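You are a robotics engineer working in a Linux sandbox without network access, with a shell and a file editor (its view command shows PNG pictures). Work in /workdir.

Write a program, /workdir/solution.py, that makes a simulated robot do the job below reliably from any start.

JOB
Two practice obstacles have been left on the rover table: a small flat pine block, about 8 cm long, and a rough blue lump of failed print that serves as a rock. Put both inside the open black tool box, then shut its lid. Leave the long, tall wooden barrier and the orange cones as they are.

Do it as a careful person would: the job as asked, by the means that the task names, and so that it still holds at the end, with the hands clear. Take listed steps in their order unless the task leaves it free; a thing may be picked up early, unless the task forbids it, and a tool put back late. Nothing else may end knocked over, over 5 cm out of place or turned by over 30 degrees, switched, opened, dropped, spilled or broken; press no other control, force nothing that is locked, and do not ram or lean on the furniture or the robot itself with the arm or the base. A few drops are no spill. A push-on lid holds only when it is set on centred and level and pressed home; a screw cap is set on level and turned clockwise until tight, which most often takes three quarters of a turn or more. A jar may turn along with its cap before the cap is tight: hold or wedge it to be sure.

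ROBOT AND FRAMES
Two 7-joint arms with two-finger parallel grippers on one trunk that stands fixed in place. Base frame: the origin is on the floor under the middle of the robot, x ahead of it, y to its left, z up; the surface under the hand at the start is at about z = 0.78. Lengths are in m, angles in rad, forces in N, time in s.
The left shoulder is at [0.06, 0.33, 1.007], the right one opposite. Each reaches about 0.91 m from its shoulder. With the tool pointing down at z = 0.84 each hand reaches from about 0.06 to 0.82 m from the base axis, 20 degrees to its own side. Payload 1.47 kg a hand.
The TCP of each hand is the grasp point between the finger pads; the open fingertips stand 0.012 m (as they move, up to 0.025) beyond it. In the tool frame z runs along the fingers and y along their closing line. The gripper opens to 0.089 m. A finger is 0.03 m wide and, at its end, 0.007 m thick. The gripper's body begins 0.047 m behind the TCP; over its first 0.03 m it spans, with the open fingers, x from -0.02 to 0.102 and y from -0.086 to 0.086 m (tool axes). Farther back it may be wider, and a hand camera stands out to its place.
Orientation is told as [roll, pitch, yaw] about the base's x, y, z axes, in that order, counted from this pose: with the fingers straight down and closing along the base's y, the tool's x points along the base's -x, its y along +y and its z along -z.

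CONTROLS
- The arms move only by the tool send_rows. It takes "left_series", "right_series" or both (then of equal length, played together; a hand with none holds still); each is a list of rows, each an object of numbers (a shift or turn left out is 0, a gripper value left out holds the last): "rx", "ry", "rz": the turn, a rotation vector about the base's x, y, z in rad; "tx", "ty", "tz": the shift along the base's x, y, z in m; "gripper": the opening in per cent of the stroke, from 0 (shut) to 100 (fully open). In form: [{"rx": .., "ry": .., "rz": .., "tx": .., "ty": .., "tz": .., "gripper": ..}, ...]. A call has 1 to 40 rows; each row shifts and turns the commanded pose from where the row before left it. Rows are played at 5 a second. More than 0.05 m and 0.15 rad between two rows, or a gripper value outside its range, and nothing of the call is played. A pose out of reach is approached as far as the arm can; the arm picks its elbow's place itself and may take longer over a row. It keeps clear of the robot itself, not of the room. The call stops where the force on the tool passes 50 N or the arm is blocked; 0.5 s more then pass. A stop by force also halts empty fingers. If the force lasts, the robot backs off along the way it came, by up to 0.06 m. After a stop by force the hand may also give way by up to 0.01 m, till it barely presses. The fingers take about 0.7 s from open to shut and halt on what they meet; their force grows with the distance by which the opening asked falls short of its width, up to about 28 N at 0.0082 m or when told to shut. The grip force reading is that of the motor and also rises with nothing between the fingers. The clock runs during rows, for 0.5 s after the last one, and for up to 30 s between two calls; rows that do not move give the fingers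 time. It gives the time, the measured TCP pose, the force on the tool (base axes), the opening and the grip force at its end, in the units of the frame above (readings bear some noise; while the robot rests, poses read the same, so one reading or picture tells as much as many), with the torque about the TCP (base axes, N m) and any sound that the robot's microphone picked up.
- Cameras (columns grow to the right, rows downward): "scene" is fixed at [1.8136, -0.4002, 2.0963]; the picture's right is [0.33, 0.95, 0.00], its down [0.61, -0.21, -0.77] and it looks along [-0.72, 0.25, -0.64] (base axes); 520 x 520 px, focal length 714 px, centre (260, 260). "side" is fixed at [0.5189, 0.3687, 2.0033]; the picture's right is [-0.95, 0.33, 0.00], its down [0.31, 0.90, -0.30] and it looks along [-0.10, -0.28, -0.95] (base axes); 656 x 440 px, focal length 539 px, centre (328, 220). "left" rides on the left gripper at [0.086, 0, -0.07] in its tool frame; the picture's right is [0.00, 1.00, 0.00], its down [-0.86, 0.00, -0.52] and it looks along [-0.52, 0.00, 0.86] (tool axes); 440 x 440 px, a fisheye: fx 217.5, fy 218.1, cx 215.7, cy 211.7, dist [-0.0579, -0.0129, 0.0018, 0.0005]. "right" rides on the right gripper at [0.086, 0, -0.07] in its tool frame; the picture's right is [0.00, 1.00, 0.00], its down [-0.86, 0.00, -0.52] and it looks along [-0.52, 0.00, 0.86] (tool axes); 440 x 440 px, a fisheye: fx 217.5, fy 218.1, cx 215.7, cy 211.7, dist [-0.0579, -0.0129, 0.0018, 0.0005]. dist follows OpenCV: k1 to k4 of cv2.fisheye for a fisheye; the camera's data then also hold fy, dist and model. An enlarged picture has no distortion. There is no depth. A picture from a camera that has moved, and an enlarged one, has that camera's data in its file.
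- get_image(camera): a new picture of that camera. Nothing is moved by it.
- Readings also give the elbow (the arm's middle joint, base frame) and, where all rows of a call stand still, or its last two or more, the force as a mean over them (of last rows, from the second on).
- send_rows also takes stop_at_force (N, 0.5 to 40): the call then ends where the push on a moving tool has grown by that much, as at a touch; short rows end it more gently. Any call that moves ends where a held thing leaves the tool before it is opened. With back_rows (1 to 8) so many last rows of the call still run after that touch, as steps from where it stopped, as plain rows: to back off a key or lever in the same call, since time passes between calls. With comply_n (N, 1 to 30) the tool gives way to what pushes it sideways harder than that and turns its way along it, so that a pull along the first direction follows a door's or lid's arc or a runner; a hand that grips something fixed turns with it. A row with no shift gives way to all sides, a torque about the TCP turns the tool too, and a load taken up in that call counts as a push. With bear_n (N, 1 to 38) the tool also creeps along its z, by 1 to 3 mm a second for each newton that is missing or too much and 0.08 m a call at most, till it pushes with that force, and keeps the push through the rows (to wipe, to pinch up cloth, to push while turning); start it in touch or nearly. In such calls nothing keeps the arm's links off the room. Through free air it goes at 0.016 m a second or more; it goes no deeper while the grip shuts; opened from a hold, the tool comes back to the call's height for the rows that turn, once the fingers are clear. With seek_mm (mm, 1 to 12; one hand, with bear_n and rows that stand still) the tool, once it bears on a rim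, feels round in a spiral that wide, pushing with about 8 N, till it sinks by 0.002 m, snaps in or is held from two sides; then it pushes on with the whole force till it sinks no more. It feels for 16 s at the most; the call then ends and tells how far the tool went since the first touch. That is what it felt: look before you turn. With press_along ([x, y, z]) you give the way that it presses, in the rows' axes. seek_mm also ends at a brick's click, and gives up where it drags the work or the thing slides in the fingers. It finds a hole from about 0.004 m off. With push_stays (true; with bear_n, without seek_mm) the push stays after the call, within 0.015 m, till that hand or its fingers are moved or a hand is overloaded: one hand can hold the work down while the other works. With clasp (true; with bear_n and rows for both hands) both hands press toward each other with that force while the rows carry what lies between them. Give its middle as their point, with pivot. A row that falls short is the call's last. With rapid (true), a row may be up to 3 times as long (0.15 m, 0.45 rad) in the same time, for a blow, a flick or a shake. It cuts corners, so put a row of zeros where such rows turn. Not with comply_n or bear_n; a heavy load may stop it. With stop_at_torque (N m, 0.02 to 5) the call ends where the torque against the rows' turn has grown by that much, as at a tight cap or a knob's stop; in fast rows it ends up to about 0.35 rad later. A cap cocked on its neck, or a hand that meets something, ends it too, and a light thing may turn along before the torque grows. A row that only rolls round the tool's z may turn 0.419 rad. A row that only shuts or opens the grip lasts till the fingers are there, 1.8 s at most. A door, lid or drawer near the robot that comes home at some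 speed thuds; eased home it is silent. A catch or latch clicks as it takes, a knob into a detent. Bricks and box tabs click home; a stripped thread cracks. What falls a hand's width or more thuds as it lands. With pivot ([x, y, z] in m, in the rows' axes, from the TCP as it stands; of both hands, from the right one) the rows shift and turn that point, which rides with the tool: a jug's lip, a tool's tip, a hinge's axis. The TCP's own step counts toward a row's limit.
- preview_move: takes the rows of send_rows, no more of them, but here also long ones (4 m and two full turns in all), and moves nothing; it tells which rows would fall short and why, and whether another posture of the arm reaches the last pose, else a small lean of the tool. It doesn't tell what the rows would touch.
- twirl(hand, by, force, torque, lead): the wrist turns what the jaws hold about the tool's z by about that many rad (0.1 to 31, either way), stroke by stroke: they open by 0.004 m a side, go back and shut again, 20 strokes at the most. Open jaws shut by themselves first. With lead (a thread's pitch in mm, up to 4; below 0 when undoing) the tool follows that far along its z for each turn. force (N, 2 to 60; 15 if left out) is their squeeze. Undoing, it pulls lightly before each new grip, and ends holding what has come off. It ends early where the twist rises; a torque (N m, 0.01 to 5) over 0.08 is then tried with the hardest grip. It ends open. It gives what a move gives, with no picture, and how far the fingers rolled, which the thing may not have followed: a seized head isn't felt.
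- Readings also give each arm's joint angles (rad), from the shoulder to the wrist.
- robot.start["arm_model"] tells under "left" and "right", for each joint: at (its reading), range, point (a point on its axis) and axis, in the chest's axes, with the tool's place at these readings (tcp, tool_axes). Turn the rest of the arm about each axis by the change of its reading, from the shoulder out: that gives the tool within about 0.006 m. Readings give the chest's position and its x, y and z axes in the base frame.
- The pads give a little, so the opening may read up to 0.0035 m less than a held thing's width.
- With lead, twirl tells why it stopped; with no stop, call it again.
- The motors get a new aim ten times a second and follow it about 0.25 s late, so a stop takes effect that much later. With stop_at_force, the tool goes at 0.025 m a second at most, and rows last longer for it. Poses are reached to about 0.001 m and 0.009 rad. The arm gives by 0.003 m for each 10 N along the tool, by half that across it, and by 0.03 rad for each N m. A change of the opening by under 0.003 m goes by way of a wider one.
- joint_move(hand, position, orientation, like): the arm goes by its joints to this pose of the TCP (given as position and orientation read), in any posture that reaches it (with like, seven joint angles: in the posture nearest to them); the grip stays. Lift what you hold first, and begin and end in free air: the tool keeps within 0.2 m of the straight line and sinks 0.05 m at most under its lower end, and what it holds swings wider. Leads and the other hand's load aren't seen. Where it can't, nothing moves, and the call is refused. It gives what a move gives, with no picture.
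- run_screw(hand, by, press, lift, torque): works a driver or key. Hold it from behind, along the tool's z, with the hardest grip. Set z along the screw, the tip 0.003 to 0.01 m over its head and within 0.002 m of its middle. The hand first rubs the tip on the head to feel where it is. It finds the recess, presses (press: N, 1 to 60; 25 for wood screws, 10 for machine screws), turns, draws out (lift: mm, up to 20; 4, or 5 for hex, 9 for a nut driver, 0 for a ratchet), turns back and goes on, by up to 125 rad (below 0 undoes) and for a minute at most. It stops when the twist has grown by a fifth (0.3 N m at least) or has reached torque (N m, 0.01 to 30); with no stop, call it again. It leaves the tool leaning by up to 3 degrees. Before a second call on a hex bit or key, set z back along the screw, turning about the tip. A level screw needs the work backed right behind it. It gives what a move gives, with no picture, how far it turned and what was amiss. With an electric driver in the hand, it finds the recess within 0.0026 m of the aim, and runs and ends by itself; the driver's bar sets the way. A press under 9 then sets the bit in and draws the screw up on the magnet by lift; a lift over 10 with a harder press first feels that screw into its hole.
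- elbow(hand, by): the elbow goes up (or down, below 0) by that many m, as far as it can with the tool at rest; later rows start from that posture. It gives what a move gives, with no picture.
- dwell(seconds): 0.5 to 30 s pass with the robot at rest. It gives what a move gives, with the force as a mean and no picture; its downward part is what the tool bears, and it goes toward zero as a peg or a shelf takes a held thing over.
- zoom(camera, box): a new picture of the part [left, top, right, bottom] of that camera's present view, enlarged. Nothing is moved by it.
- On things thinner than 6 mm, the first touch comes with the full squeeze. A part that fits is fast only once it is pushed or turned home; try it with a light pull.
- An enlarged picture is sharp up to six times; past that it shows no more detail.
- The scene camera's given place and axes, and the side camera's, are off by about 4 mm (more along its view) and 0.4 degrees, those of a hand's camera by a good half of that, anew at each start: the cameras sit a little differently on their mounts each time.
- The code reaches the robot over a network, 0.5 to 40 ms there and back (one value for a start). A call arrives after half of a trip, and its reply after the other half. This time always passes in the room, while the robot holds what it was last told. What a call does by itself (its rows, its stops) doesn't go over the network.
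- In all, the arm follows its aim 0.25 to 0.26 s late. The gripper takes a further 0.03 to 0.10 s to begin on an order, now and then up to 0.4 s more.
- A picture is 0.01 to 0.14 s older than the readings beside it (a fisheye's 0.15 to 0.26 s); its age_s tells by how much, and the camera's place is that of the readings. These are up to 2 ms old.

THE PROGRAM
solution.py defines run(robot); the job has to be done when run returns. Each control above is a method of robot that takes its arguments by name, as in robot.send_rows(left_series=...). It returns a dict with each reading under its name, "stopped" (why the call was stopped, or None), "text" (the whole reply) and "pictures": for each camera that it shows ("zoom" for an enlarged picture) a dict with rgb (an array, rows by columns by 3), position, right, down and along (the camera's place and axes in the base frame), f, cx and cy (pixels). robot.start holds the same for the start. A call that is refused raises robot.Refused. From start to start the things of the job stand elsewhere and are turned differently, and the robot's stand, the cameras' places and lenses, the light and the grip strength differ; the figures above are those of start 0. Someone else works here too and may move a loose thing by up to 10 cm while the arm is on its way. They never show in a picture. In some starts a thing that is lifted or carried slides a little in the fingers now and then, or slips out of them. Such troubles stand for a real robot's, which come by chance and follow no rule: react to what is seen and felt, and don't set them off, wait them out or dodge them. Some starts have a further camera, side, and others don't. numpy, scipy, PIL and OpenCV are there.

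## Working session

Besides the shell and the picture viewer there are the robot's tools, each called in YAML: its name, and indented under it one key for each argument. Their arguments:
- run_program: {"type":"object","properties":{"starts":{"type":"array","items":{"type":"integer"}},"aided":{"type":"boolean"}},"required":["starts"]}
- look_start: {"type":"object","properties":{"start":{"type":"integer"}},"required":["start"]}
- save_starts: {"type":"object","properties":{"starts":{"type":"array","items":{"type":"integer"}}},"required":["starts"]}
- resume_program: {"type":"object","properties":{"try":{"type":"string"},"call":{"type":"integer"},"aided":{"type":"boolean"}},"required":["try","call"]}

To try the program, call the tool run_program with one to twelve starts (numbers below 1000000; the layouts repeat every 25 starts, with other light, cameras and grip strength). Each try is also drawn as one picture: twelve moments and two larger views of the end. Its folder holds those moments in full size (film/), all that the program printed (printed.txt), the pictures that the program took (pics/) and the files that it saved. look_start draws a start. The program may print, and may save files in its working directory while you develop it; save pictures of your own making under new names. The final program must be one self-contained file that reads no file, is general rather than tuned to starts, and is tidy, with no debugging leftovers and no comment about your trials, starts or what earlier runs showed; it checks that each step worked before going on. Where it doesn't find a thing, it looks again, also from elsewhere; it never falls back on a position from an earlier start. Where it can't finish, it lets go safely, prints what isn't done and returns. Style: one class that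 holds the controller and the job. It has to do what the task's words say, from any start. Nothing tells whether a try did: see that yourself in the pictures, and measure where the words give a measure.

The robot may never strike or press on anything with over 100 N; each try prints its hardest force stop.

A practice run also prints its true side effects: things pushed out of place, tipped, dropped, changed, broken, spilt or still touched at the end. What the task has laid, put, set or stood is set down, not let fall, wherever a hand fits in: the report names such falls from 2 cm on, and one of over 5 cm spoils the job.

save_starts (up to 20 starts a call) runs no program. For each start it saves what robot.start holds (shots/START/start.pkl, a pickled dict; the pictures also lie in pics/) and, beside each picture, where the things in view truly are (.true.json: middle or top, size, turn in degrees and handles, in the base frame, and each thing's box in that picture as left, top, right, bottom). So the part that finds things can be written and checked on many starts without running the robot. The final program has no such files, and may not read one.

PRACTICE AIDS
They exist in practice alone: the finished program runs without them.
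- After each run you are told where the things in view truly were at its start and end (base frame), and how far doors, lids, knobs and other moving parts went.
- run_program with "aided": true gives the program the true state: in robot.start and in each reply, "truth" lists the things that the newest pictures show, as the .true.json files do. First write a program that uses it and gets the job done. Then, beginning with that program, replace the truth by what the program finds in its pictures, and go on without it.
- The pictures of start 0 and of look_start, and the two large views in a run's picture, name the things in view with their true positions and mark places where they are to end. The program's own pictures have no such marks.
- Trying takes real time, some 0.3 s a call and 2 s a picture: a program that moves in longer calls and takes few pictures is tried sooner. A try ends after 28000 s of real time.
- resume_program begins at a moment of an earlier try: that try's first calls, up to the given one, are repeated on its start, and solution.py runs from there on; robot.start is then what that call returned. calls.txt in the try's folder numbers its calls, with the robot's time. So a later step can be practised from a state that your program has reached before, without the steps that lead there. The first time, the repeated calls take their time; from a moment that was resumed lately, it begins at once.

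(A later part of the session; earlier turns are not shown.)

```bash
cd /workdir; cat dev/p_job.py | sed -n 1,420p
```

```text
    # ------------------------------------------------------------------ moving

    def act(self, control, **arguments):
        """Call a control and keep its readings; False if it was refused or stopped."""
        try:
            reply = getattr(self.robot, control)(**arguments)
        except self.robot.Refused as refusal:
            print("Refused:", refusal)
            return False
        self.state.update(reply)
        if reply["stopped"] or reply.get("heard"): print("  !", reply["time"], control, (reply["stopped"] or "")[:110], reply.get("heard"), self.state["left_width"], self.state["right_width"])  # DEBUG
        return not reply["stopped"]

    def grip(self, hand, width):
        self.clamped[hand] = width == 0
        self.act("send_rows", **{hand + "_series": [{"gripper": float(min(100 * width / STROKE, 100))}]})

    def holds(self, hand):
        return self.clamped[hand] and self.state[hand + "_width"] > 0.008

    def glide(self, hand, places, tools, step, **options):
        """Take the TCP through the poses on straight lines; False if something stopped it."""
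        place, tool = self.pose(hand)
        rows = []
        for next_place, next_tool in zip(places, tools):
            shift, twist = next_place - place, Rotation.from_matrix(next_tool @ tool.T).as_rotvec()
            count = 1 + int(max(np.linalg.norm(shift) / step, np.linalg.norm(twist) / (6 * step)))
            row = (np.append(shift, twist) / count).tolist()
            rows += [dict(zip(("tx", "ty", "tz", "rx", "ry", "rz"), row))] * count
            place, tool = next_place, next_tool
        return all(self.act("send_rows", **{hand + "_series": rows[first:first + 40]}, **options)
                   for first in range(0, len(rows), 40))

    def rise(self, plan):
        """Go back up a stroke from wherever the hand is on it."""
        for _ in range(2):
            above = plan["places"][:, 2] > self.pose(plan["hand"])[0][2] + 0.005
            if self.glide(plan["hand"], plan["places"][above][::-1], plan["tools"][above][::-1], 0.012):
                return

    def reach(self, hand, posture):
        """Move the joints straight to a posture; False if the arm doesn't end in it."""
        place, tool, _ = self.forward(hand, posture[None])
        orientation = Rotation.from_matrix(tool[0] @ TOOL_DOWN).as_euler("xyz")
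        moved = self.act("joint_move", hand=hand, position=place[0].tolist(), orientation=orientation.tolist(),
                         like=posture.tolist())
        (planned, reached), _, _, links = self.body(hand, np.array([posture, self.joints(hand)]), STROKE)
        if moved and np.abs(planned - reached)[links >= 2].max() > 0.027: print("  off", np.abs(planned - reached).max().round(3), (self.joints(hand) - posture).round(2), posture.round(2))  # DEBUG
        return moved and np.abs(planned - reached)[links >= 2].max() < 0.04

    def travel(self, hand, goal, load=()):
        """Go to a posture by a free route; where that fails, look at the box again and try anew."""
        for _ in range(3):
            corners = [self.joints(hand), *self.plan_route(hand, goal, load)]
            print("route", self.state["time"], hand, len(corners) - 1, np.round(goal, 2))  # DEBUG
            legs = [posture for first, last in zip(corners, corners[1:]) for posture in self.legs(hand, first, last)]
            if legs and all(self.reach(hand, posture) for posture in legs):
                return True
            if len(load):
                self.grip(hand, 0)
                if not self.holds(hand):
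                    return False
            self.find_box(self.look())
        return False

    def park(self, hand):
        """Take an arm to its own side, from where its camera looks at the box."""
        side = HANDS[hand]
        tool = self.tool_axes(-0.95 * side, 0, -0.55)
        place, seed = np.array([0.33, 0.58 * side, 1.2]), np.array([-1.0, -0.4, 0, 1.8, 0, 1.8, 1.0])
        rest = self.inverse(hand, seed[None], place[None], tool[None], 30)[0][0]
        if np.linalg.norm(self.pose(hand)[0] - place) > 0.01 and not self.travel(hand, rest):
            return False
        if self.state[hand + "_width"] < STROKE - 0.005:
            self.grip(hand, STROKE)
        return True

    def park_both(self):
        for hand in HANDS:
            self.park(hand)

    # ------------------------------------------------------------------ the job

    def survey(self):
        """Find the table's border and the box, from the start and from further out; park the arms."""
        views = [self.view(camera, picture) for camera, picture in self.robot.start["pictures"].items()]
        for y in (0.28, 0.4, 0.2):
            rows = {}
            for hand, side in HANDS.items():
                place = self.pose(hand)[0]
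                rows[hand + "_series"] = [{"ty": (y * side - place[1]) / 8, "tz": max(1.22 - place[2], 0) / 8}] * 8
            self.act("send_rows", **rows)
            views = [view for view in views if view["camera"] in HANDS] + self.look()
            if self.find_border(views) and self.find_box(views):
                break
        else:
            return False
        self.park_both()
        self.aims.clear()
        views = [view for view in views if view["camera"] in HANDS] + self.look()
        self.find_box(views)
        for name in SIZES:
            self.find_thing(name, views)
        return True

    def seek(self, name):
        """Look for a thing from the rests, then from above the box and the table all round it."""
        self.park_both()
        views = self.look()
        self.find_box(views)
        if self.find_thing(name, views):
            return True
        targets = [self.box[:2]] + [(self.border + x, y * side) for x, y in ((0.12, 0.2), (0.35, 0.45), (0.7, 0.3))
                                    for side in HANDS.values()]
        for target in targets:
            plan = self.best(self.plan_lookout(hand, target) for hand in HANDS)
            if plan:
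                found = self.travel(plan["hand"], plan["entry"]) and self.find_thing(name, self.look(plan["hand"]))
                self.park(plan["hand"])
                if found:
                    return True
        return False

    @staticmethod
    def best(plans):
        return max(filter(None, plans), key=lambda plan: plan["worth"], default=None)

    def choose_grasp(self, name, skew):
        """The best grasp of either hand; "direct" tells whether that hand gets the thing into the box.

        A tipped lump is first stood up on the table.
        """
        if self.things[name]["tilt"]:
            grasp = self.best(self.plan_grasp(hand, name, PITCH_RANGE, side, play, skew)
                              for hand in HANDS for side in (0, 1) for play in (0.04, 0.018))
            print(name, "turn", grasp and (grasp["hand"], round(grasp["room"], 3), grasp["params"].round(2), self.release_pitch(name, grasp["params"]).round(2)))  # DEBUG
            return grasp and dict(grasp, direct=False)
        grasps = []
        for style in GRASP_STYLES:
            for grasp in filter(None, (self.plan_grasp(hand, name, *style, skew) for hand in HANDS)):
                onward = self.plan_set_down(name, grasp, self.load_of(name, grasp), True)
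                print(name, grasp["hand"], "grasp", round(grasp["room"], 3), grasp["params"].round(2), onward and round(onward["room"], 3))  # DEBUG
                grasp.update(direct=bool(onward), worth=grasp["worth"] + (onward["worth"] if onward else -0.03),
                             roomy=bool(onward) and min(onward["room"], grasp["room"],
                                                        grasp["opening"] - grasp["width"]) > GOOD_ROOM)
                grasps.append(grasp)
            if any(grasp["roomy"] for grasp in grasps):
                break
        return self.best(grasps)

    def confirm(self, name, grasp, limit, at=0):
        """Measure a thing from where the hand is; True if the grasp, adjusted to that, is still the one to take."""
        return (self.look_closely(grasp["hand"], name) and grasp["turning"] == (self.things[name]["tilt"] > 0)
                and self.adjust(grasp, limit, at))

    def lose(self, name):
        """Forget the place of a thing that has got away from the fingers; it is to be taken up again."""
        print(f"The {name} is not in the fingers; looking for it again.")
        self.things.pop(name, None)
        self.fallen.add(name)

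    def pick_up(self, name, grasp):
        """Take a thing up, measuring it twice on the way down; True if the fingers hold it at the top."""
        hand = grasp["hand"]
        self.grip(hand, grasp["opening"])
        if not (self.travel(hand, grasp["entry"]) and self.confirm(name, grasp, 0.035)):
            return False
        # Deep in the dark box the camera's exposure bleaches the block, so there the first measure has to do.
        ready = (self.glide(hand, grasp["places"][:4], grasp["tools"][:4], 0.015, stop_at_force=6)
                 and (name == BLOCK and self.in_box(name) or self.confirm(name, grasp, 0.015, 3)))
        if ready:
            untouched = self.glide(hand, grasp["places"][3:], grasp["tools"][3:], 0.004, stop_at_force=4)
            print("at grasp", (self.pose(hand)[0] - grasp["places"][-1]).round(4))  # DEBUG
            if np.linalg.norm(self.pose(hand)[0] - grasp["places"][-1]) < (0.012 if untouched else 0.004):
                self.grip(hand, 0)
                print("width", self.state[hand + "_width"], self.state[hand + "_force"])  # DEBUG
                if not self.holds(hand) or self.state[hand + "_width"] > grasp["opening"] - 0.004:
                    self.grip(hand, grasp["opening"])
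        self.rise(grasp)
        print("lifted", self.state["time"], self.state[hand + "_width"], self.state[hand + "_force"])  # DEBUG
        if ready and not self.holds(hand):
            self.lose(name)
        return self.holds(hand)

    def set_down(self, name, plan, load):
        """Lower the held thing until the floor takes it, and let go only then; True if it lies there."""
        hand, places, tools = plan["hand"], plan["places"], plan["tools"]
        if self.glide(hand, places[:-1], tools[:-1], 0.015, stop_at_force=5):
            self.glide(hand, [places[-1] - 0.008 * UP], tools[-1:], 0.002, stop_at_force=3)
        place, tool = self.pose(hand)
        print("at floor", (place - places[-1]).round(4), self.state[hand + "_force"], self.state[hand + "_width"])  # DEBUG
        down = self.holds(hand) and place[2] < places[-1, 2] + 0.028
        if down:
            along = tool @ (load[len(load) // 2 - 1, :3] - load[0, :3])
            centre = place + tool @ load[:, :3].mean(0)
            self.things[name].update(centre=centre, yaw=np.arctan2(along[1], along[0]), views=[])
            self.grip(hand, self.state[hand + "_width"] + LET_GO)
        self.rise(plan)
        return down

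    def carry(self, name, grasp):
        """Bring the held thing into the box, or else within the other arm's reach, or else back."""
        hand, load = grasp["hand"], self.load_of(name, grasp)
        for attempt in range(7):
            plan = self.plan_set_down(name, grasp, load, grasp["direct"]) if attempt < 5 else grasp
            print("set", plan and (round(plan["room"], 3), plan["params"].round(2)))  # DEBUG
            if (plan and self.travel(hand, plan["entry"], load)
                    and (plan is grasp or self.find_box(self.look()) and self.adjust(plan, 0.02))
                    and self.set_down(name, plan, load)):
                if not grasp["turning"]:
                    self.fallen.discard(name)
                if not (self.find_box(self.look()) and self.look_closely(hand, name)):
                    self.things.pop(name, None)
                return
            if not self.holds(hand):
                break
            if plan:
                self.setbacks[hand].append(plan["entry"])
        self.let_go(hand)
        self.lose(name)

    def let_go(self, hand):
        """Lower whatever the hand still holds onto what lies under it."""
        if self.holds(hand):
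            place, tool = self.pose(hand)
            self.glide(hand, [[*place[:2], TABLE_Z]], [tool], 0.005, stop_at_force=3)
            self.grip(hand, self.state[hand + "_width"] + LET_GO)
            self.glide(hand, [place], [tool], 0.012)

    def stow(self, name):
        """Set a thing down in the box, also one that has fallen in; True once it has been seen lying there."""
        for attempt in range(25):
            if name not in self.things and not self.seek(name):
                return False
            if self.in_box(name) and name not in self.fallen:
                return True
            grasp = self.choose_grasp(name, 0) or self.choose_grasp(name, SKEW)
            if (self.in_box(name) or self.things[name]["tilt"]) and (not grasp or attempt > 15):
                print(f"Not done: the {name} has fallen and can't be put right, so it stays as it fell.")
                self.fallen.discard(name)
                self.things[name]["tilt"] = 0
            elif not grasp:
                self.dismiss(name)
            elif all(self.park(hand) for hand in HANDS if hand != grasp["hand"]) and self.pick_up(name, grasp):
                self.carry(name, grasp)
                self.park(grasp["hand"])
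            else:
                self.setbacks[grasp["hand"]].append(grasp["entry"])
        return self.in_box(name)

    def lower_lid(self, plan):
        """Grip the lid, guide it along its arc down to the rim, and draw the fingers gently away."""
        hand = plan["hand"]
        self.grip(hand, plan["opening"])
        if not (self.travel(hand, plan["entry"]) and self.find_box(self.look()) and self.adjust(plan, 0.02)):
            return
        places, tools = plan["places"], plan["tools"]
        self.glide(hand, places[:2], tools[:2], 0.005, stop_at_force=4)
        print("at handle", (self.pose(hand)[0] - places[1]).round(4), self.state[hand + "_force"])  # DEBUG
        if np.linalg.norm(self.pose(hand)[0] - places[1]) < 0.008:
            self.grip(hand, 0)
            print("handle", self.state[hand + "_width"], self.state[hand + "_force"], self.state[hand + "_moment"])  # DEBUG
            if abs(self.state[hand + "_width"] - plan["width"]) < 0.01:
                for first in range(2, len(places) - 1, 4):
                    arc = slice(first, min(first + 4, len(places) - 1))
                    if not (self.glide(hand, places[arc], tools[arc], 0.008, stop_at_force=20) and self.holds(hand)):
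                        break
                    print(first, self.state[hand + "_width"], self.state[hand + "_force"], self.state[hand + "_moment"])  # DEBUG
            self.grip(hand, plan["let go"])
        place, tool = self.pose(hand)
        self.glide(hand, [place - plan["back"] * tool[:, 2]], [tool], 0.005)
        self.find_box(self.look())

    def shut_lid(self):
        """Shut the lid; True once the box is seen shut with the arms at their rests."""
        for attempt in range(7):
            if not self.find_box(self.look()):
                continue
            if self.lid < LID_SHUT:
                return True
            plan = (attempt < 3 and self.best(map(self.plan_handle, HANDS))
                    or attempt < 6 and self.best(map(self.plan_lid_end, HANDS)))
            if plan:
                print("lid", plan["hand"], round(plan["room"], 3), plan["params"].round(2))  # DEBUG
                self.lower_lid(plan)
                if self.lid > LID_SHUT:
                    self.setbacks[plan["hand"]].append(plan["entry"])
                self.park(plan["hand"])
        return False

    def run(self):
        if not self.survey():
            print("Not done: the tool box was not found, so nothing was moved.")
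            return
        for name in SIZES:
            self.stow(name)
        self.park_both()
        views = self.look()
        self.find_box(views)
        for name in SIZES:
            self.find_thing(name, views, 0.7)
        left_out = [name for name in SIZES if not self.stow(name)]
        self.park_both()
        if left_out:
            print("Not done:", " and ".join(left_out), "not in the tool box; its lid is left open.")
        elif not self.shut_lid():
            print("Not done: both things are in the tool box, but its lid is not seen shut.")
        else:
            print("Both things are in the tool box and its lid is shut.")


def run(robot):
    ToolBoxJob(robot).run()
```

```bash
cd /workdir; cat dev/p_plan.py
```

```text
    # ------------------------------------------------------------------ geometry

    @staticmethod
    def turn(axis, angle):
        """Rotation matrices about one unit axis, for one angle or an array of them."""
        cross = np.cross(np.eye(3), axis)
        angle = np.asarray(angle, float)[..., None, None]
        return np.eye(3) + np.sin(angle) * cross + (1 - np.cos(angle)) * (cross @ cross)

    def tool_axes(self, yaw, roll, pitch):
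        """The axes of a downward tool that is pitched about its closing line, then rolled and turned."""
        return self.turn(UP, yaw) @ self.turn([1, 0, 0], roll) @ self.turn([0, 1, 0], pitch) @ TOOL_DOWN

    @staticmethod
    def unit(vector):
        return vector / np.linalg.norm(vector, axis=-1, keepdims=True)

    @staticmethod
    def beads(first, last, radius):
        """Spheres (x, y, z, radius) that fill a capsule."""
        count = 1 + int(np.ceil(np.linalg.norm(np.subtract(last, first)) / (0.9 * radius)))
        return [(*centre, radius) for centre in np.linspace(first, last, count)]

    @staticmethod
    def slab_distance(points, centre, half):
        over = np.abs(points - centre) - half
        return np.linalg.norm(np.maximum(over, 0), axis=-1) + np.minimum(over.max(-1), 0)

    @staticmethod
    def rod_distance(points, first, last):
        along = np.subtract(last, first)
        share = np.clip((points - first) @ along / (along @ along), 0, 1)
        return np.linalg.norm(points - first - share[..., None] * along, axis=-1)

    def box_frame(self):
        return np.array([self.box[0], self.box[1], 0.0]), self.turn(UP, self.box[2])

    def in_box(self, name):
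        if name not in self.things:
            return False
        origin, axes = self.box_frame()
        return bool((np.abs((self.things[name]["centre"] - origin) @ axes)[:2] < TUB_RINGS[0][:2]).all())

    # ------------------------------------------------------------------ the arms

    def read_arm(self, hand):
        """The arm's axes and its links' spheres in the base frame, at the start's readings."""
        model = self.state["arm_model"][hand]
        origin, chest = np.array(self.state["chest position"]), np.array(self.state["chest axes"])
        points = origin + np.array(model["point"]) @ chest
        axes = self.unit(np.array(model["axis"]) @ chest)
        tool = Rotation.from_matrix((np.array(model["tool_axes"]) @ chest).T).as_matrix()
        upper = self.unit(points[2] - points[1])
        fore = axes[4] * np.sign(axes[4] @ (points[4] - points[3]))
        frames = {1: (points[1], axes[1], upper), 2: (points[2], axes[3], upper),
                  3: (points[4], axes[3], fore), 4: (points[4], axes[5], fore),
                  5: (points[5], axes[5], tool[:, 2])}
        links, spheres = [], []
        for link, first, last, radius in ARM_CAPSULES:
            at, y, z = frames[link]
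            for bead in self.beads(first, last, radius):
                links.append(link)
                spheres.append([*(at + np.array(bead[:3]) @ [np.cross(y, z), -HANDS[hand] * y, z]), radius])
        limits = np.array(model["range"]) + [0.08, -0.08]
        limits[3], limits[5] = ELBOW_RANGE, WRIST_RANGE
        return {"zero": np.array(model["at"]), "limits": limits, "points": points, "axes": axes,
                "tcp": origin + np.array(model["tcp"]) @ chest, "tool": tool,
                "links": np.array(links), "spheres": np.array(spheres)}

    def joints(self, hand):
        return np.array(self.state[hand + "_joint angles"])

    def pose(self, hand):
        turned = Rotation.from_euler("xyz", self.state[hand + "_orientation"]).as_matrix()
        return np.array(self.state[hand + "_position"]), turned @ TOOL_DOWN

    def chain(self, hand, postures):
        """How each link is turned and shifted from the start, for an array of postures."""
        arm = self.arms[hand]
        turned, shift, turns, shifts = np.eye(3), 0.0, [], []
        for angle, axis, point in zip((postures - arm["zero"]).T, arm["axes"], arm["points"]):
            further = turned @ self.turn(axis, angle)
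            shift, turned = shift + (turned - further) @ point, further
            turns.append(turned)
            shifts.append(shift)
        return np.stack(turns, 1), np.stack(shifts, 1)

    def forward(self, hand, postures):
        """TCP places, tool axes and Jacobians."""
        arm = self.arms[hand]
        turns, shifts = self.chain(hand, postures)
        tcp = turns[:, 6] @ arm["tcp"] + shifts[:, 6]
        axes = np.einsum("nkij,kj->nki", turns, arm["axes"])
        points = np.einsum("nkij,kj->nki", turns, arm["points"]) + shifts
        jacobian = np.concatenate([np.cross(axes, tcp[:, None] - points), axes], 2)
        return tcp, turns[:, 6] @ arm["tool"], jacobian.transpose(0, 2, 1)

    def inverse(self, hand, postures, places, tools, steps):
        """The postures nearest to the given ones that reach the poses, and what they miss by."""
        limits = self.arms[hand]["limits"]
        for step in range(steps + 1):
            tcp, tool, jacobian = self.forward(hand, postures)
            twist = Rotation.from_matrix(tools @ tool.transpose(0, 2, 1)).as_rotvec()
            error = np.concatenate([places - tcp, twist], 1)
            if step == steps:
                return postures, np.abs(error).max(1)
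            across = jacobian.transpose(0, 2, 1)
            change = (across @ np.linalg.solve(jacobian @ across + 1e-4 * np.eye(6), error[..., None]))[..., 0]
            change *= 0.5 / np.maximum(np.abs(change).max(1, keepdims=True), 0.5)
            postures = np.clip(postures + change, limits[:, 0], limits[:, 1])

    def follow(self, hand, seeds, places, tools, steps):
        """The postures along strokes that begin near the seeds, and what each stroke misses by."""
        track, misses = [seeds], []
        for index in range(places.shape[1]):
            postures, miss = self.inverse(hand, track[-1], places[:, index], tools[:, index], 3 if index else steps)
            track.append(postures)
            misses.append(miss)
        track = np.stack(track[1:], 1)
        return track, np.where(np.abs(np.diff(track, axis=1)).max((1, 2)) < 0.45, np.max(misses, 0), 1)

    @staticmethod
    def fingertip(width):
        """How far the fingertips stand beyond the TCP at this opening."""
        return 0.025 - 0.013 * (width / STROKE) ** 3

    def body(self, hand, postures, width, load=()):
        """Centres, radii and parts ("arm", "palm", "finger", "load") of the spheres round an arm."""
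        arm = self.arms[hand]
        palm = [bead for capsule in PALM_CAPSULES for bead in self.beads(*capsule)]
        fingers = []
        for side in (1, -1):
            knuckle = (0, side * (0.038 + 0.4 * width), -0.062)
            palm += self.beads(knuckle, (0, side * 0.045, -0.09), 0.017)
            palm += self.beads(knuckle, (0, side * (width / 2 + 0.01), -0.033), 0.016)
            for x in (-0.008, 0.008):
                fingers += self.beads((x, side * (width / 2 + 0.007), -0.012),
                                      (x, side * (width / 2 + 0.003), self.fingertip(width) - 0.008), 0.01)
        own = np.array(palm + fingers + list(load))
        rest = np.concatenate([arm["spheres"][:, :3], arm["tcp"] + own[:, :3] @ arm["tool"].T])
        links = np.concatenate([arm["links"], np.full(len(own), 6)])
        parts = np.repeat(["arm", "palm", "finger", "load"], [len(arm["links"]), len(palm), len(fingers), len(load)])
        turns, shifts = self.chain(hand, postures)
        centres = np.concatenate([rest[links == link] @ turns[:, link].transpose(0, 2, 1) + shifts[:, link, None]
                                  for link in range(1, 7)], 1)
        return centres, np.concatenate([arm["spheres"][:, 3], own[:, 3]]), parts, links

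    # ------------------------------------------------------------------ planning

    def clearance(self, hand, postures, width, load=(), touching=None, lid=None):
        """The free room round the arm in each posture.

        touching names what the fingers are meant to meet: "lid", or the thing that they
        take up or set down. Without it the whole hand keeps above all that is on the table.
        A load always stays over the table.
        """
        centres, radii, parts, links = self.body(hand, postures, width, load)
        tips = (parts == "finger") | (parts == "load")
        origin, axes = self.box_frame()
        local = (centres - origin) @ axes

        # The box's tapered walls, then its lid and handle.
        depth = np.clip(RIM_Z - local[..., 2], 0, None)
        over = np.abs(local[..., :2]) - [0.186, 0.089] + 0.047 * depth[..., None]
        wall = np.abs(np.linalg.norm(np.maximum(over, 0), axis=-1) + np.minimum(over.max(-1), 0) - 0.01) - 0.005
        above = local[..., 2] - RIM_Z
        room = np.hypot(np.maximum(wall, 0), np.maximum(above, 0)) + np.minimum(np.maximum(wall, above), 0)
        on_lid = (local - HINGE) @ self.turn([1, 0, 0], self.lid if lid is None else lid)
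        to_lid = np.minimum(self.slab_distance(on_lid, [0, 0.108, 0.025], [0.2, 0.106, 0.031]),
                            self.slab_distance(on_lid, [0, 0.106, 0.07], [0.078, 0.012, 0.017]))
        if touching == "lid":
            room, to_lid = np.where(tips, 1.0, [room, to_lid + np.where(parts == "arm", 0, 0.012)])
        room = np.minimum(room, to_lid)

        # The table, its border and the things on it.
        low = touching in SIZES
        ground = np.where(low & (links >= 5), np.where(tips, 0, TABLE_Z), CLUTTER_Z - 0.02)
        room = np.minimum(room, centres[..., 2] - ground)
        room = np.minimum(room, self.slab_distance(centres[..., ::2], [self.border - 0.012, 0], [0.012, BORDER_Z]))
        room = np.minimum(room, np.where(parts == "load", centres[..., 0] - self.border, 1))
        for name, thing in self.things.items():
            if low and name != touching:
                near = (centres - [*thing["centre"][:2], TABLE_Z]) @ self.turn(UP, thing["yaw"])
                room = np.minimum(room, self.slab_distance(near, 0, thing["size"] * [0.5, 0.5, 1.5]) + 0.004)

        # The other arm, the trunk and the arm's own shoulder.
        other = "left" if hand == "right" else "right"
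        turns, shifts = self.chain(other, self.joints(other)[None])
        corners = np.einsum("kij,kj->ki", turns[0], self.arms[other]["points"]) + shifts[0]
        line = [corners[1] - 0.3 * UP, corners[1], corners[3], corners[4], corners[6], self.pose(other)[0]]
        for first, last in zip(line, line[1:]):
            room = np.minimum(room, self.rod_distance(centres, first, last) - 0.11)
        to_trunk = np.linalg.norm(centres[..., :2], axis=-1) - np.where(centres[..., 2] > 1.45, 0.12, 0.05)
        shoulder = self.arms[hand]["points"][1]
        to_shoulder = np.where(links >= 4, self.rod_distance(centres, shoulder - 0.3 * UP, shoulder) - 0.11, 1)
        return (np.minimum(room, np.minimum(to_trunk, to_shoulder)) - radii).min(1)

    def offspring(self, parents, count, spread):
        """So many randomly changed copies of each row of parameters."""
        copies = np.repeat(parents, count, 0)
        return copies + spread * self.rng.normal(size=copies.shape) * self.rng.random((len(copies), 1))

    def search(self, hand, low, high, poses, merit):
        """Evolve the parameters of a stroke together with the arm's posture for it.

        poses(parameters) gives the stroke's TCP places and tool axes, merit(parameters, postures)
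        its worth and its clearance; strokes like one that came to nothing are worth less.
        Returns the best stroke, or None if the arm has room for none.
        """
        low, high = np.array(low, float), np.array(high, float)
        limits, shoulder = self.arms[hand]["limits"], self.arms[hand]["points"][1]
        params = self.rng.uniform(low, high, (1200, len(low)))
        seeds = self.rng.uniform(*SEED_POSTURES, (len(params), 7))
        toward = poses(params)[0][:, 0] - shoulder
        seeds[:, 0] += -HANDS[hand] * np.arctan2(toward[:, 1], toward[:, 0])
        kept = None
        for spread in (0.14, 0.1, 0.07, 0.05, 0.035, 0.025, 0.015, 0):
            track, miss = self.follow(hand, seeds, *poses(params), 8 if kept else 20)
            useful = np.argsort(miss)[:max(60, np.sum(miss < 0.002))]
            params, track, miss = params[useful], track[useful], miss[useful]
            worth, room = merit(params, track)
            spare = np.minimum(track - limits[:, 0], limits[:, 1] - track).min(1)
            worth = worth - 0.03 * np.maximum(0.2 - spare, 0).sum(1) - 0.0004 * (track[:, 0, [2, 4]] ** 2).sum(1)
            for posture in self.setbacks[hand]:
                worth = worth - 0.005 * (np.abs(track[:, 0] - posture).max(1) < 0.5)
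            found = [worth - np.where(miss < 0.002, 0, 1 + miss), room, params, track]
            if kept:
                found = [np.concatenate(pair) for pair in zip(found, kept)]
            order = np.argsort(-found[0])[:24]
            kept = [values[order] for values in found]
            params = np.clip(self.offspring(kept[2], 14, spread * (high - low)), low, high)
            seeds = np.repeat(kept[3][:, 0], 14, 0) + 2 * spread * self.rng.normal(size=(len(params), 7))
        worth, room, params, track = (values[0] for values in kept)
        if worth < -0.5 or room < LEAST_ROOM:
            return None
        places, tools = poses(params[None])
        return {"hand": hand, "worth": worth, "room": room, "params": params, "entry": track[0],
                "poses": poses, "merit": merit, "places": places[0], "tools": tools[0]}

    def adjust(self, plan, limit, at=0):
        """Shift a stroke to the latest measurements; False if it has to be planned anew instead.

        The hand stands at the stroke's pose of that number, and only the rest is checked.
        """
        params = plan["params"][None]
        places, tools = plan["poses"](params)
        track, miss = self.follow(plan["hand"], self.joints(plan["hand"])[None], places[:, at:], tools[:, at:], 10)
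        room = plan["merit"](params, track)[1][0]
        change = max(np.abs(places[0] - plan["places"]).max(), 0.05 * np.abs(tools[0] - plan["tools"]).max())
        print("  adjust", round(change, 4), "room", round(plan["room"], 4), round(room, 4), "miss", miss.round(4))  # DEBUG
        if change > limit or miss[0] > 0.012 or room < min(plan["room"] - 0.005, GOOD_ROOM):
            return False
        plan.update(places=places[0], tools=tools[0])
        return True

    def stroke_room(self, hand, tracks, *args, **options):
        return self.clearance(hand, tracks.reshape(-1, 7), *args, **options).reshape(len(tracks), -1)

    def over(self, spots, floor, tools, width, leans):
        """A stroke that comes down to where the fingertips just clear the floor over a spot."""
        tip, ahead = self.fingertip(width), tools[..., 2]
        places = spots - (tip - 0.008) * ahead
        places[:, 2] = floor + TIP_GAP - tip * ahead[:, 2] + 0.015 * np.abs(tools[:, 2, 0])
        ways = np.column_stack([leans, np.ones(len(leans))])
        return places[:, None] + ways[:, None] * RISES[:, None], np.repeat(tools[:, None], len(RISES), 1)

    def release_pitch(self, name, params):
        """The pitch at which a tool that has grasped a thing sets it down as upright as it can."""
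        return np.clip(params[..., 1] - np.sign(params[..., 0]) * self.things[name]["tilt"], *PITCH_RANGE)

    def plan_grasp(self, hand, name, pitches, side, play, skew):
        """Parameters: the camera's end of the thing, the tool's pitch, the lean of the way in, and the skew."""
        width, tilt = self.things[name]["size"][side], self.things[name]["tilt"]
        skew *= width < STROKE - 0.03
        opening, floor = min(width + play + 0.03 * skew, STROKE), FLOOR_Z if self.in_box(name) else TABLE_Z

        def poses(params):
            thing = self.things[name]
            yaw = thing["yaw"] + np.pi * (params[:, 0] > 0) + (1 - side) * np.pi / 2 + params[:, 4]
            tools = self.tool_axes(yaw, 0, params[:, 1])
            return self.over(thing["centre"], floor, tools, width, params[:, 2:4] + tools[:, :2, 2] / tools[:, 2:, 2])

        def merit(params, tracks):
            room = self.stroke_room(hand, tracks, opening, touching=name).min(1)
            awkward = 0.05 * (params[:, 2:] ** 2).sum(1) + max(0.025 + width - opening, 0)
            if tilt:
                righted = side * np.abs(self.release_pitch(name, params) - params[:, 1])
                return np.minimum(3 * room, 0.025) - awkward + 0.02 * righted, room
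            return np.minimum(room, 0.025) - awkward - 0.04 * params[:, 1] ** 2, room

        plan = self.search(hand, [-1, pitches[0], -0.3, -0.3, -skew], [1, pitches[1], 0.3, 0.3, skew], poses, merit)
        return plan and dict(plan, width=width, opening=opening, turning=tilt > 0)

    def load_of(self, name, grasp):
        """Spheres round a thing in the axes of the tool that has grasped it."""
        thing = self.things[name]
        x, y = np.maximum(thing["size"][:2] / 2 - 0.011, 0)
        beads = np.array(self.beads((-x, -y, 0), (x, -y, 0), 0.017) + self.beads((-x, y, 0), (x, y, 0), 0.017))
        squared = self.turn(UP, thing["yaw"] + grasp["params"][4])
        centres = thing["centre"] * [1, 1, 0] + (TABLE_Z + 0.012) * UP + beads[:, :3] @ squared.T
        return np.column_stack([(centres - grasp["places"][-1]) @ grasp["tools"][-1], beads[:, 3]])

    def plan_set_down(self, name, grasp, load, in_box):
        """Parameters: the spot, the thing's turn and slight tilt, and the lean of the way in."""
        hand, floor = grasp["hand"], FLOOR_Z if in_box else TABLE_Z
        pitch = self.release_pitch(name, grasp["params"]) if grasp["turning"] else grasp["params"][1]

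        def poses(params):
            origin, axes = self.box_frame() if in_box else (np.zeros(3), np.eye(3))
            x, y, yaw, roll, tilt = params[:, :5].T
            tools = axes @ self.tool_axes(yaw, roll, pitch + tilt)
            spots = origin + np.column_stack([x, y]) @ axes[:, :2].T
            return self.over(spots, floor, tools, grasp["width"], params[:, 5:] @ axes[:2, :2].T)

        def merit(params, tracks):
            room = self.stroke_room(hand, tracks, grasp["width"] + LET_GO, load, touching=name).min(1)
            tidy = 0.1 * (params[:, 3:5] ** 2).sum(1) + 0.008 * (params[:, 5:] ** 2).sum(1)
            if in_box:
                # The first thing goes further in, which leaves the nearer room to the second.
                away = self.unit(self.box[:2] - self.arms[hand]["points"][1, :2]) @ self.box_frame()[1][:2, 0]
                further = 0 if any(map(self.in_box, self.things)) else 0.1 * away * params[:, 0]
                return np.minimum(room, 0.03) - tidy + further, room
            from_box = np.minimum(np.linalg.norm(params[:, :2] - self.box[:2], axis=1), 0.42)
            across = 0 if grasp["turning"] else np.minimum(-HANDS[hand] * params[:, 1], 0.15)
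            return np.minimum(2 * room, 0.08) - tidy + 0.1 * (from_box + across), room

        middle = np.array([0 if in_box else self.border + 0.17, 0, 0, 0, 0, 0, 0])
        span = np.array([0.16, 0.06, 4, 0.2, 0.2, 0.5, 0.5] if in_box else [0.08, 0.3, 4, 0.02, 0.02, 0.3, 0.3])
        return self.search(hand, middle - span, middle + span, poses, merit)

    def plan_swing(self, hand, hold, span, grasps, awkward):
        """A stroke that comes up to the lid, swings down with it, and draws back.

        grasps(parameters, share of the swing) gives the fingertips' place and the tool's axes in the lid's axes.
        """
        share = np.concatenate([[0], np.linspace(0, 1, 15), [1]])
        back = np.concatenate([[hold["back"]], np.zeros(15), [hold["back"]]]) + self.fingertip(hold["width"])
        angles = self.lid + (hold["last angle"] - self.lid) * share

        def poses(params):
            origin, axes = self.box_frame()
            tips, tools = grasps(params, share)
            places, swing = tips[:, None] - tools[..., 2] * back[:, None], self.turn([1, 0, 0], angles)
            return origin + (HINGE + np.einsum("kij,nkj->nki", swing, places)) @ axes.T, axes @ swing @ tools

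        def merit(params, tracks):
            lid = np.tile(angles[::2], len(tracks))
            room = self.stroke_room(hand, tracks[:, ::2], hold["let go"], touching="lid", lid=lid).min(1)
            return np.minimum(room, 0.028) - params ** 2 @ awkward, room

        plan = self.search(hand, np.negative(span), span, poses, merit)
        return plan and dict(plan, **hold)

    def plan_handle(self, hand):
        """Parameters: the spot on the handle, the camera's side, the tool's lean along the handle,
        and its lean round the handle with the lid open and shut."""
        def grasps(params, share):
            along, side, lean, first, last = params.T
            tools = self.turn([0, 1, 0], lean) @ self.turn(UP, np.pi * (side > 0)) @ TOOL_DOWN
            tools = self.turn([1, 0, 0], np.outer(first, 1 - share) + np.outer(last, share)) @ tools[:, None]
            return np.column_stack([along, np.zeros_like(along), 0.015 * np.abs(np.sin(lean))]) + HANDLE["tips"], tools

        return self.plan_swing(hand, HANDLE, [0.035, 1, 0.7, 0.45, 0.45], grasps, [0, 0, 0.02, 0.05, 0.05])

    def plan_lid_end(self, hand):
        """Parameters: which end of the lid, the camera's side, and the tool's turn in the lid's plane."""
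        def grasps(params, share):
            end, side, slant = params.T
            end = np.where(end > 0, 1, -1)
            tools = (self.turn(UP, slant + np.pi * (end > 0)) @ self.turn([1, 0, 0], np.pi * (side > 0))
                     @ np.roll(np.eye(3), 1, 0))
            tips = LID_END["tips"] * np.column_stack([end, np.ones((len(end), 2))])
            return tips, np.repeat(tools[:, None], len(share), 1)

        return self.plan_swing(hand, LID_END, [1, 1, 0.7], grasps, [0, 0, 0.02])

    def plan_lookout(self, hand, target):
        """Parameters: the tool's turn and lean as it points at a spot on the table, and its distance."""
        def poses(params):
            yaw, roll, pitch, distance = params.T
            tools = self.tool_axes(yaw, roll, pitch)
            places = [*target, TABLE_Z] - tools[..., 2] * distance[:, None]
            return np.repeat(places[:, None], 2, 1), np.repeat(tools[:, None], 2, 1)

        def merit(params, tracks):
            room = self.clearance(hand, tracks[:, 0], STROKE)
            return np.minimum(room, 0.05) - 0.05 * (params[:, 1:3] ** 2).sum(1), room

        return self.search(hand, [-np.pi, -0.8, -0.8, 0.25], [np.pi, 0.8, 0.8, 0.45], poses, merit)

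    def plan_route(self, hand, goal, load):
        """Postures between which the joints can go straight to the goal (two random trees), if any.

        A load is carried low and level; it gets more slack only as long as no such way turns up.
        """
        ends, width = np.array([self.joints(hand), goal]), self.state[hand + "_width"]
        room_at_ends, limits = self.clearance(hand, ends, width, load), self.arms[hand]["limits"]
        if room_at_ends[1] < 2 * LEAST_ROOM:
            return []
        end_places, end_tools, _ = self.forward(hand, ends)
        height, level = end_places[:, 2].max(), end_tools[0, 2]
        lean = 0.25 + np.arccos(np.clip(end_tools[1, 2] @ level, -1, 1))

        def advance(first, last):
            """The furthest posture on the way that keeps the margin, or near the ends nearly their own room."""
            postures = np.linspace(first, last, 2 + int(np.abs(last - first).max() / 0.04))
            places, tools, _ = self.forward(hand, postures)
            away = np.abs(postures[:, None, :6] - ends[:, :6]).max(2)
            wanted = np.minimum((room_at_ends + 0.06 * away).min(1) - 0.004, margin)
            blocked = (places[:, 2] > height + slack) | (tools[:, 2] @ level < np.cos(min(lean + 3 * slack, np.pi)))
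            count = blocked.argmax() + 1 if blocked.any() else len(blocked)
            blocked[:count] |= self.clearance(hand, postures[:count], width, load) < wanted[:count]
            return postures[max(blocked.argmax() - 2, 0)] if blocked.any() else last

        def middle(postures):
            """The mean of some postures, moved so that a load hangs level at the carrying height."""
            mean = np.mean(postures, 0, keepdims=True)
            if slack > 0.3:
                return mean[0]
            places, tools, _ = self.forward(hand, np.concatenate([mean, postures]))
            place = [*places[1:, :2].mean(0), height + self.rng.uniform(-0.04, slack)]
            upright = Rotation.align_vectors([UP], [tools[0] @ level])[0].as_matrix()
            return self.inverse(hand, mean, np.array([place]), upright @ tools[:1], 3)[0][0]

        def grow(tree, aim):
            branch = tree[np.linalg.norm((np.array([path[-1] for path in tree]) - aim)[:, :6], axis=1).argmin()]
            branch = branch + [advance(branch[-1], aim)]
            if np.abs(branch[-1] - branch[-2]).max() > 0.05:
                tree.append(branch)
            return branch

        trees = [[[ends[0]]], [[ends[1]]]]
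        for attempt in range(3000):
            margin, side = np.interp(attempt, [400, 1600], [0.04, 0.02]), attempt % 2
            slack = np.interp(attempt, [600, 1500, 2200], [0.03, 0.15, 1]) if len(load) else 1
            near = trees[side][self.rng.integers(len(trees[side]))][-1]
            spread = self.rng.normal(size=7) * self.rng.uniform(0.2, 0.9)
            aim = np.clip(near + self.rng.random() * (ends[1 - side] - near) / 2 + spread, limits[:, 0], limits[:, 1])
            grown = grow(trees[side], middle([aim]) if attempt else ends[0])
            facing = grow(trees[1 - side], grown[-1])
            if facing[-1] is grown[-1]:
                self.att = attempt  # DEBUG
                return self.shorten((grown + facing[-2::-1])[::1 - 2 * side], middle,
                                    lambda first, last: advance(first, last) is last)[1:]
        return []

    def shorten(self, route, middle, free):
        """Cut a route's detours short, then leave out the corners that it can do without."""
        for _ in range(100):
            first, last = np.sort(self.rng.uniform(0, len(route) - 1, 2))
            cut = [route[int(at)] + at % 1 * (route[int(at) + 1] - route[int(at)]) for at in (first, last)]
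            between = middle(cut)
            if int(last) > int(first) and free(cut[0], between) and free(between, cut[1]):
                route = route[:int(first) + 1] + [cut[0], between, cut[1]] + route[int(last) + 1:]
        kept = [0]
        while kept[-1] < len(route) - 1:
            kept.append(next(index for index in range(len(route) - 1, kept[-1], -1)
                             if index == kept[-1] + 1 or free(route[kept[-1]], route[index])))
        return [route[index] for index in kept]

    def legs(self, hand, first, last):
        """Cut a straight way of the joints into legs so short that joint_move keeps to it."""
        postures = np.linspace(first, last, 21)
        centres, _, parts, links = self.body(hand, postures, STROKE)
        heights = centres[:, (links >= 2) & (parts != "finger"), 2]
        below = heights[1:] < self.forward(hand, postures)[0][1:, 2:] - 0.01
        sink = 20 * np.max((heights[:-1] - heights[1:]) * below)
        return np.linspace(first, last, 2 + int(max(np.abs(last - first).max() / LEG_TURN, sink / LEG_SINK)))[1:]
```

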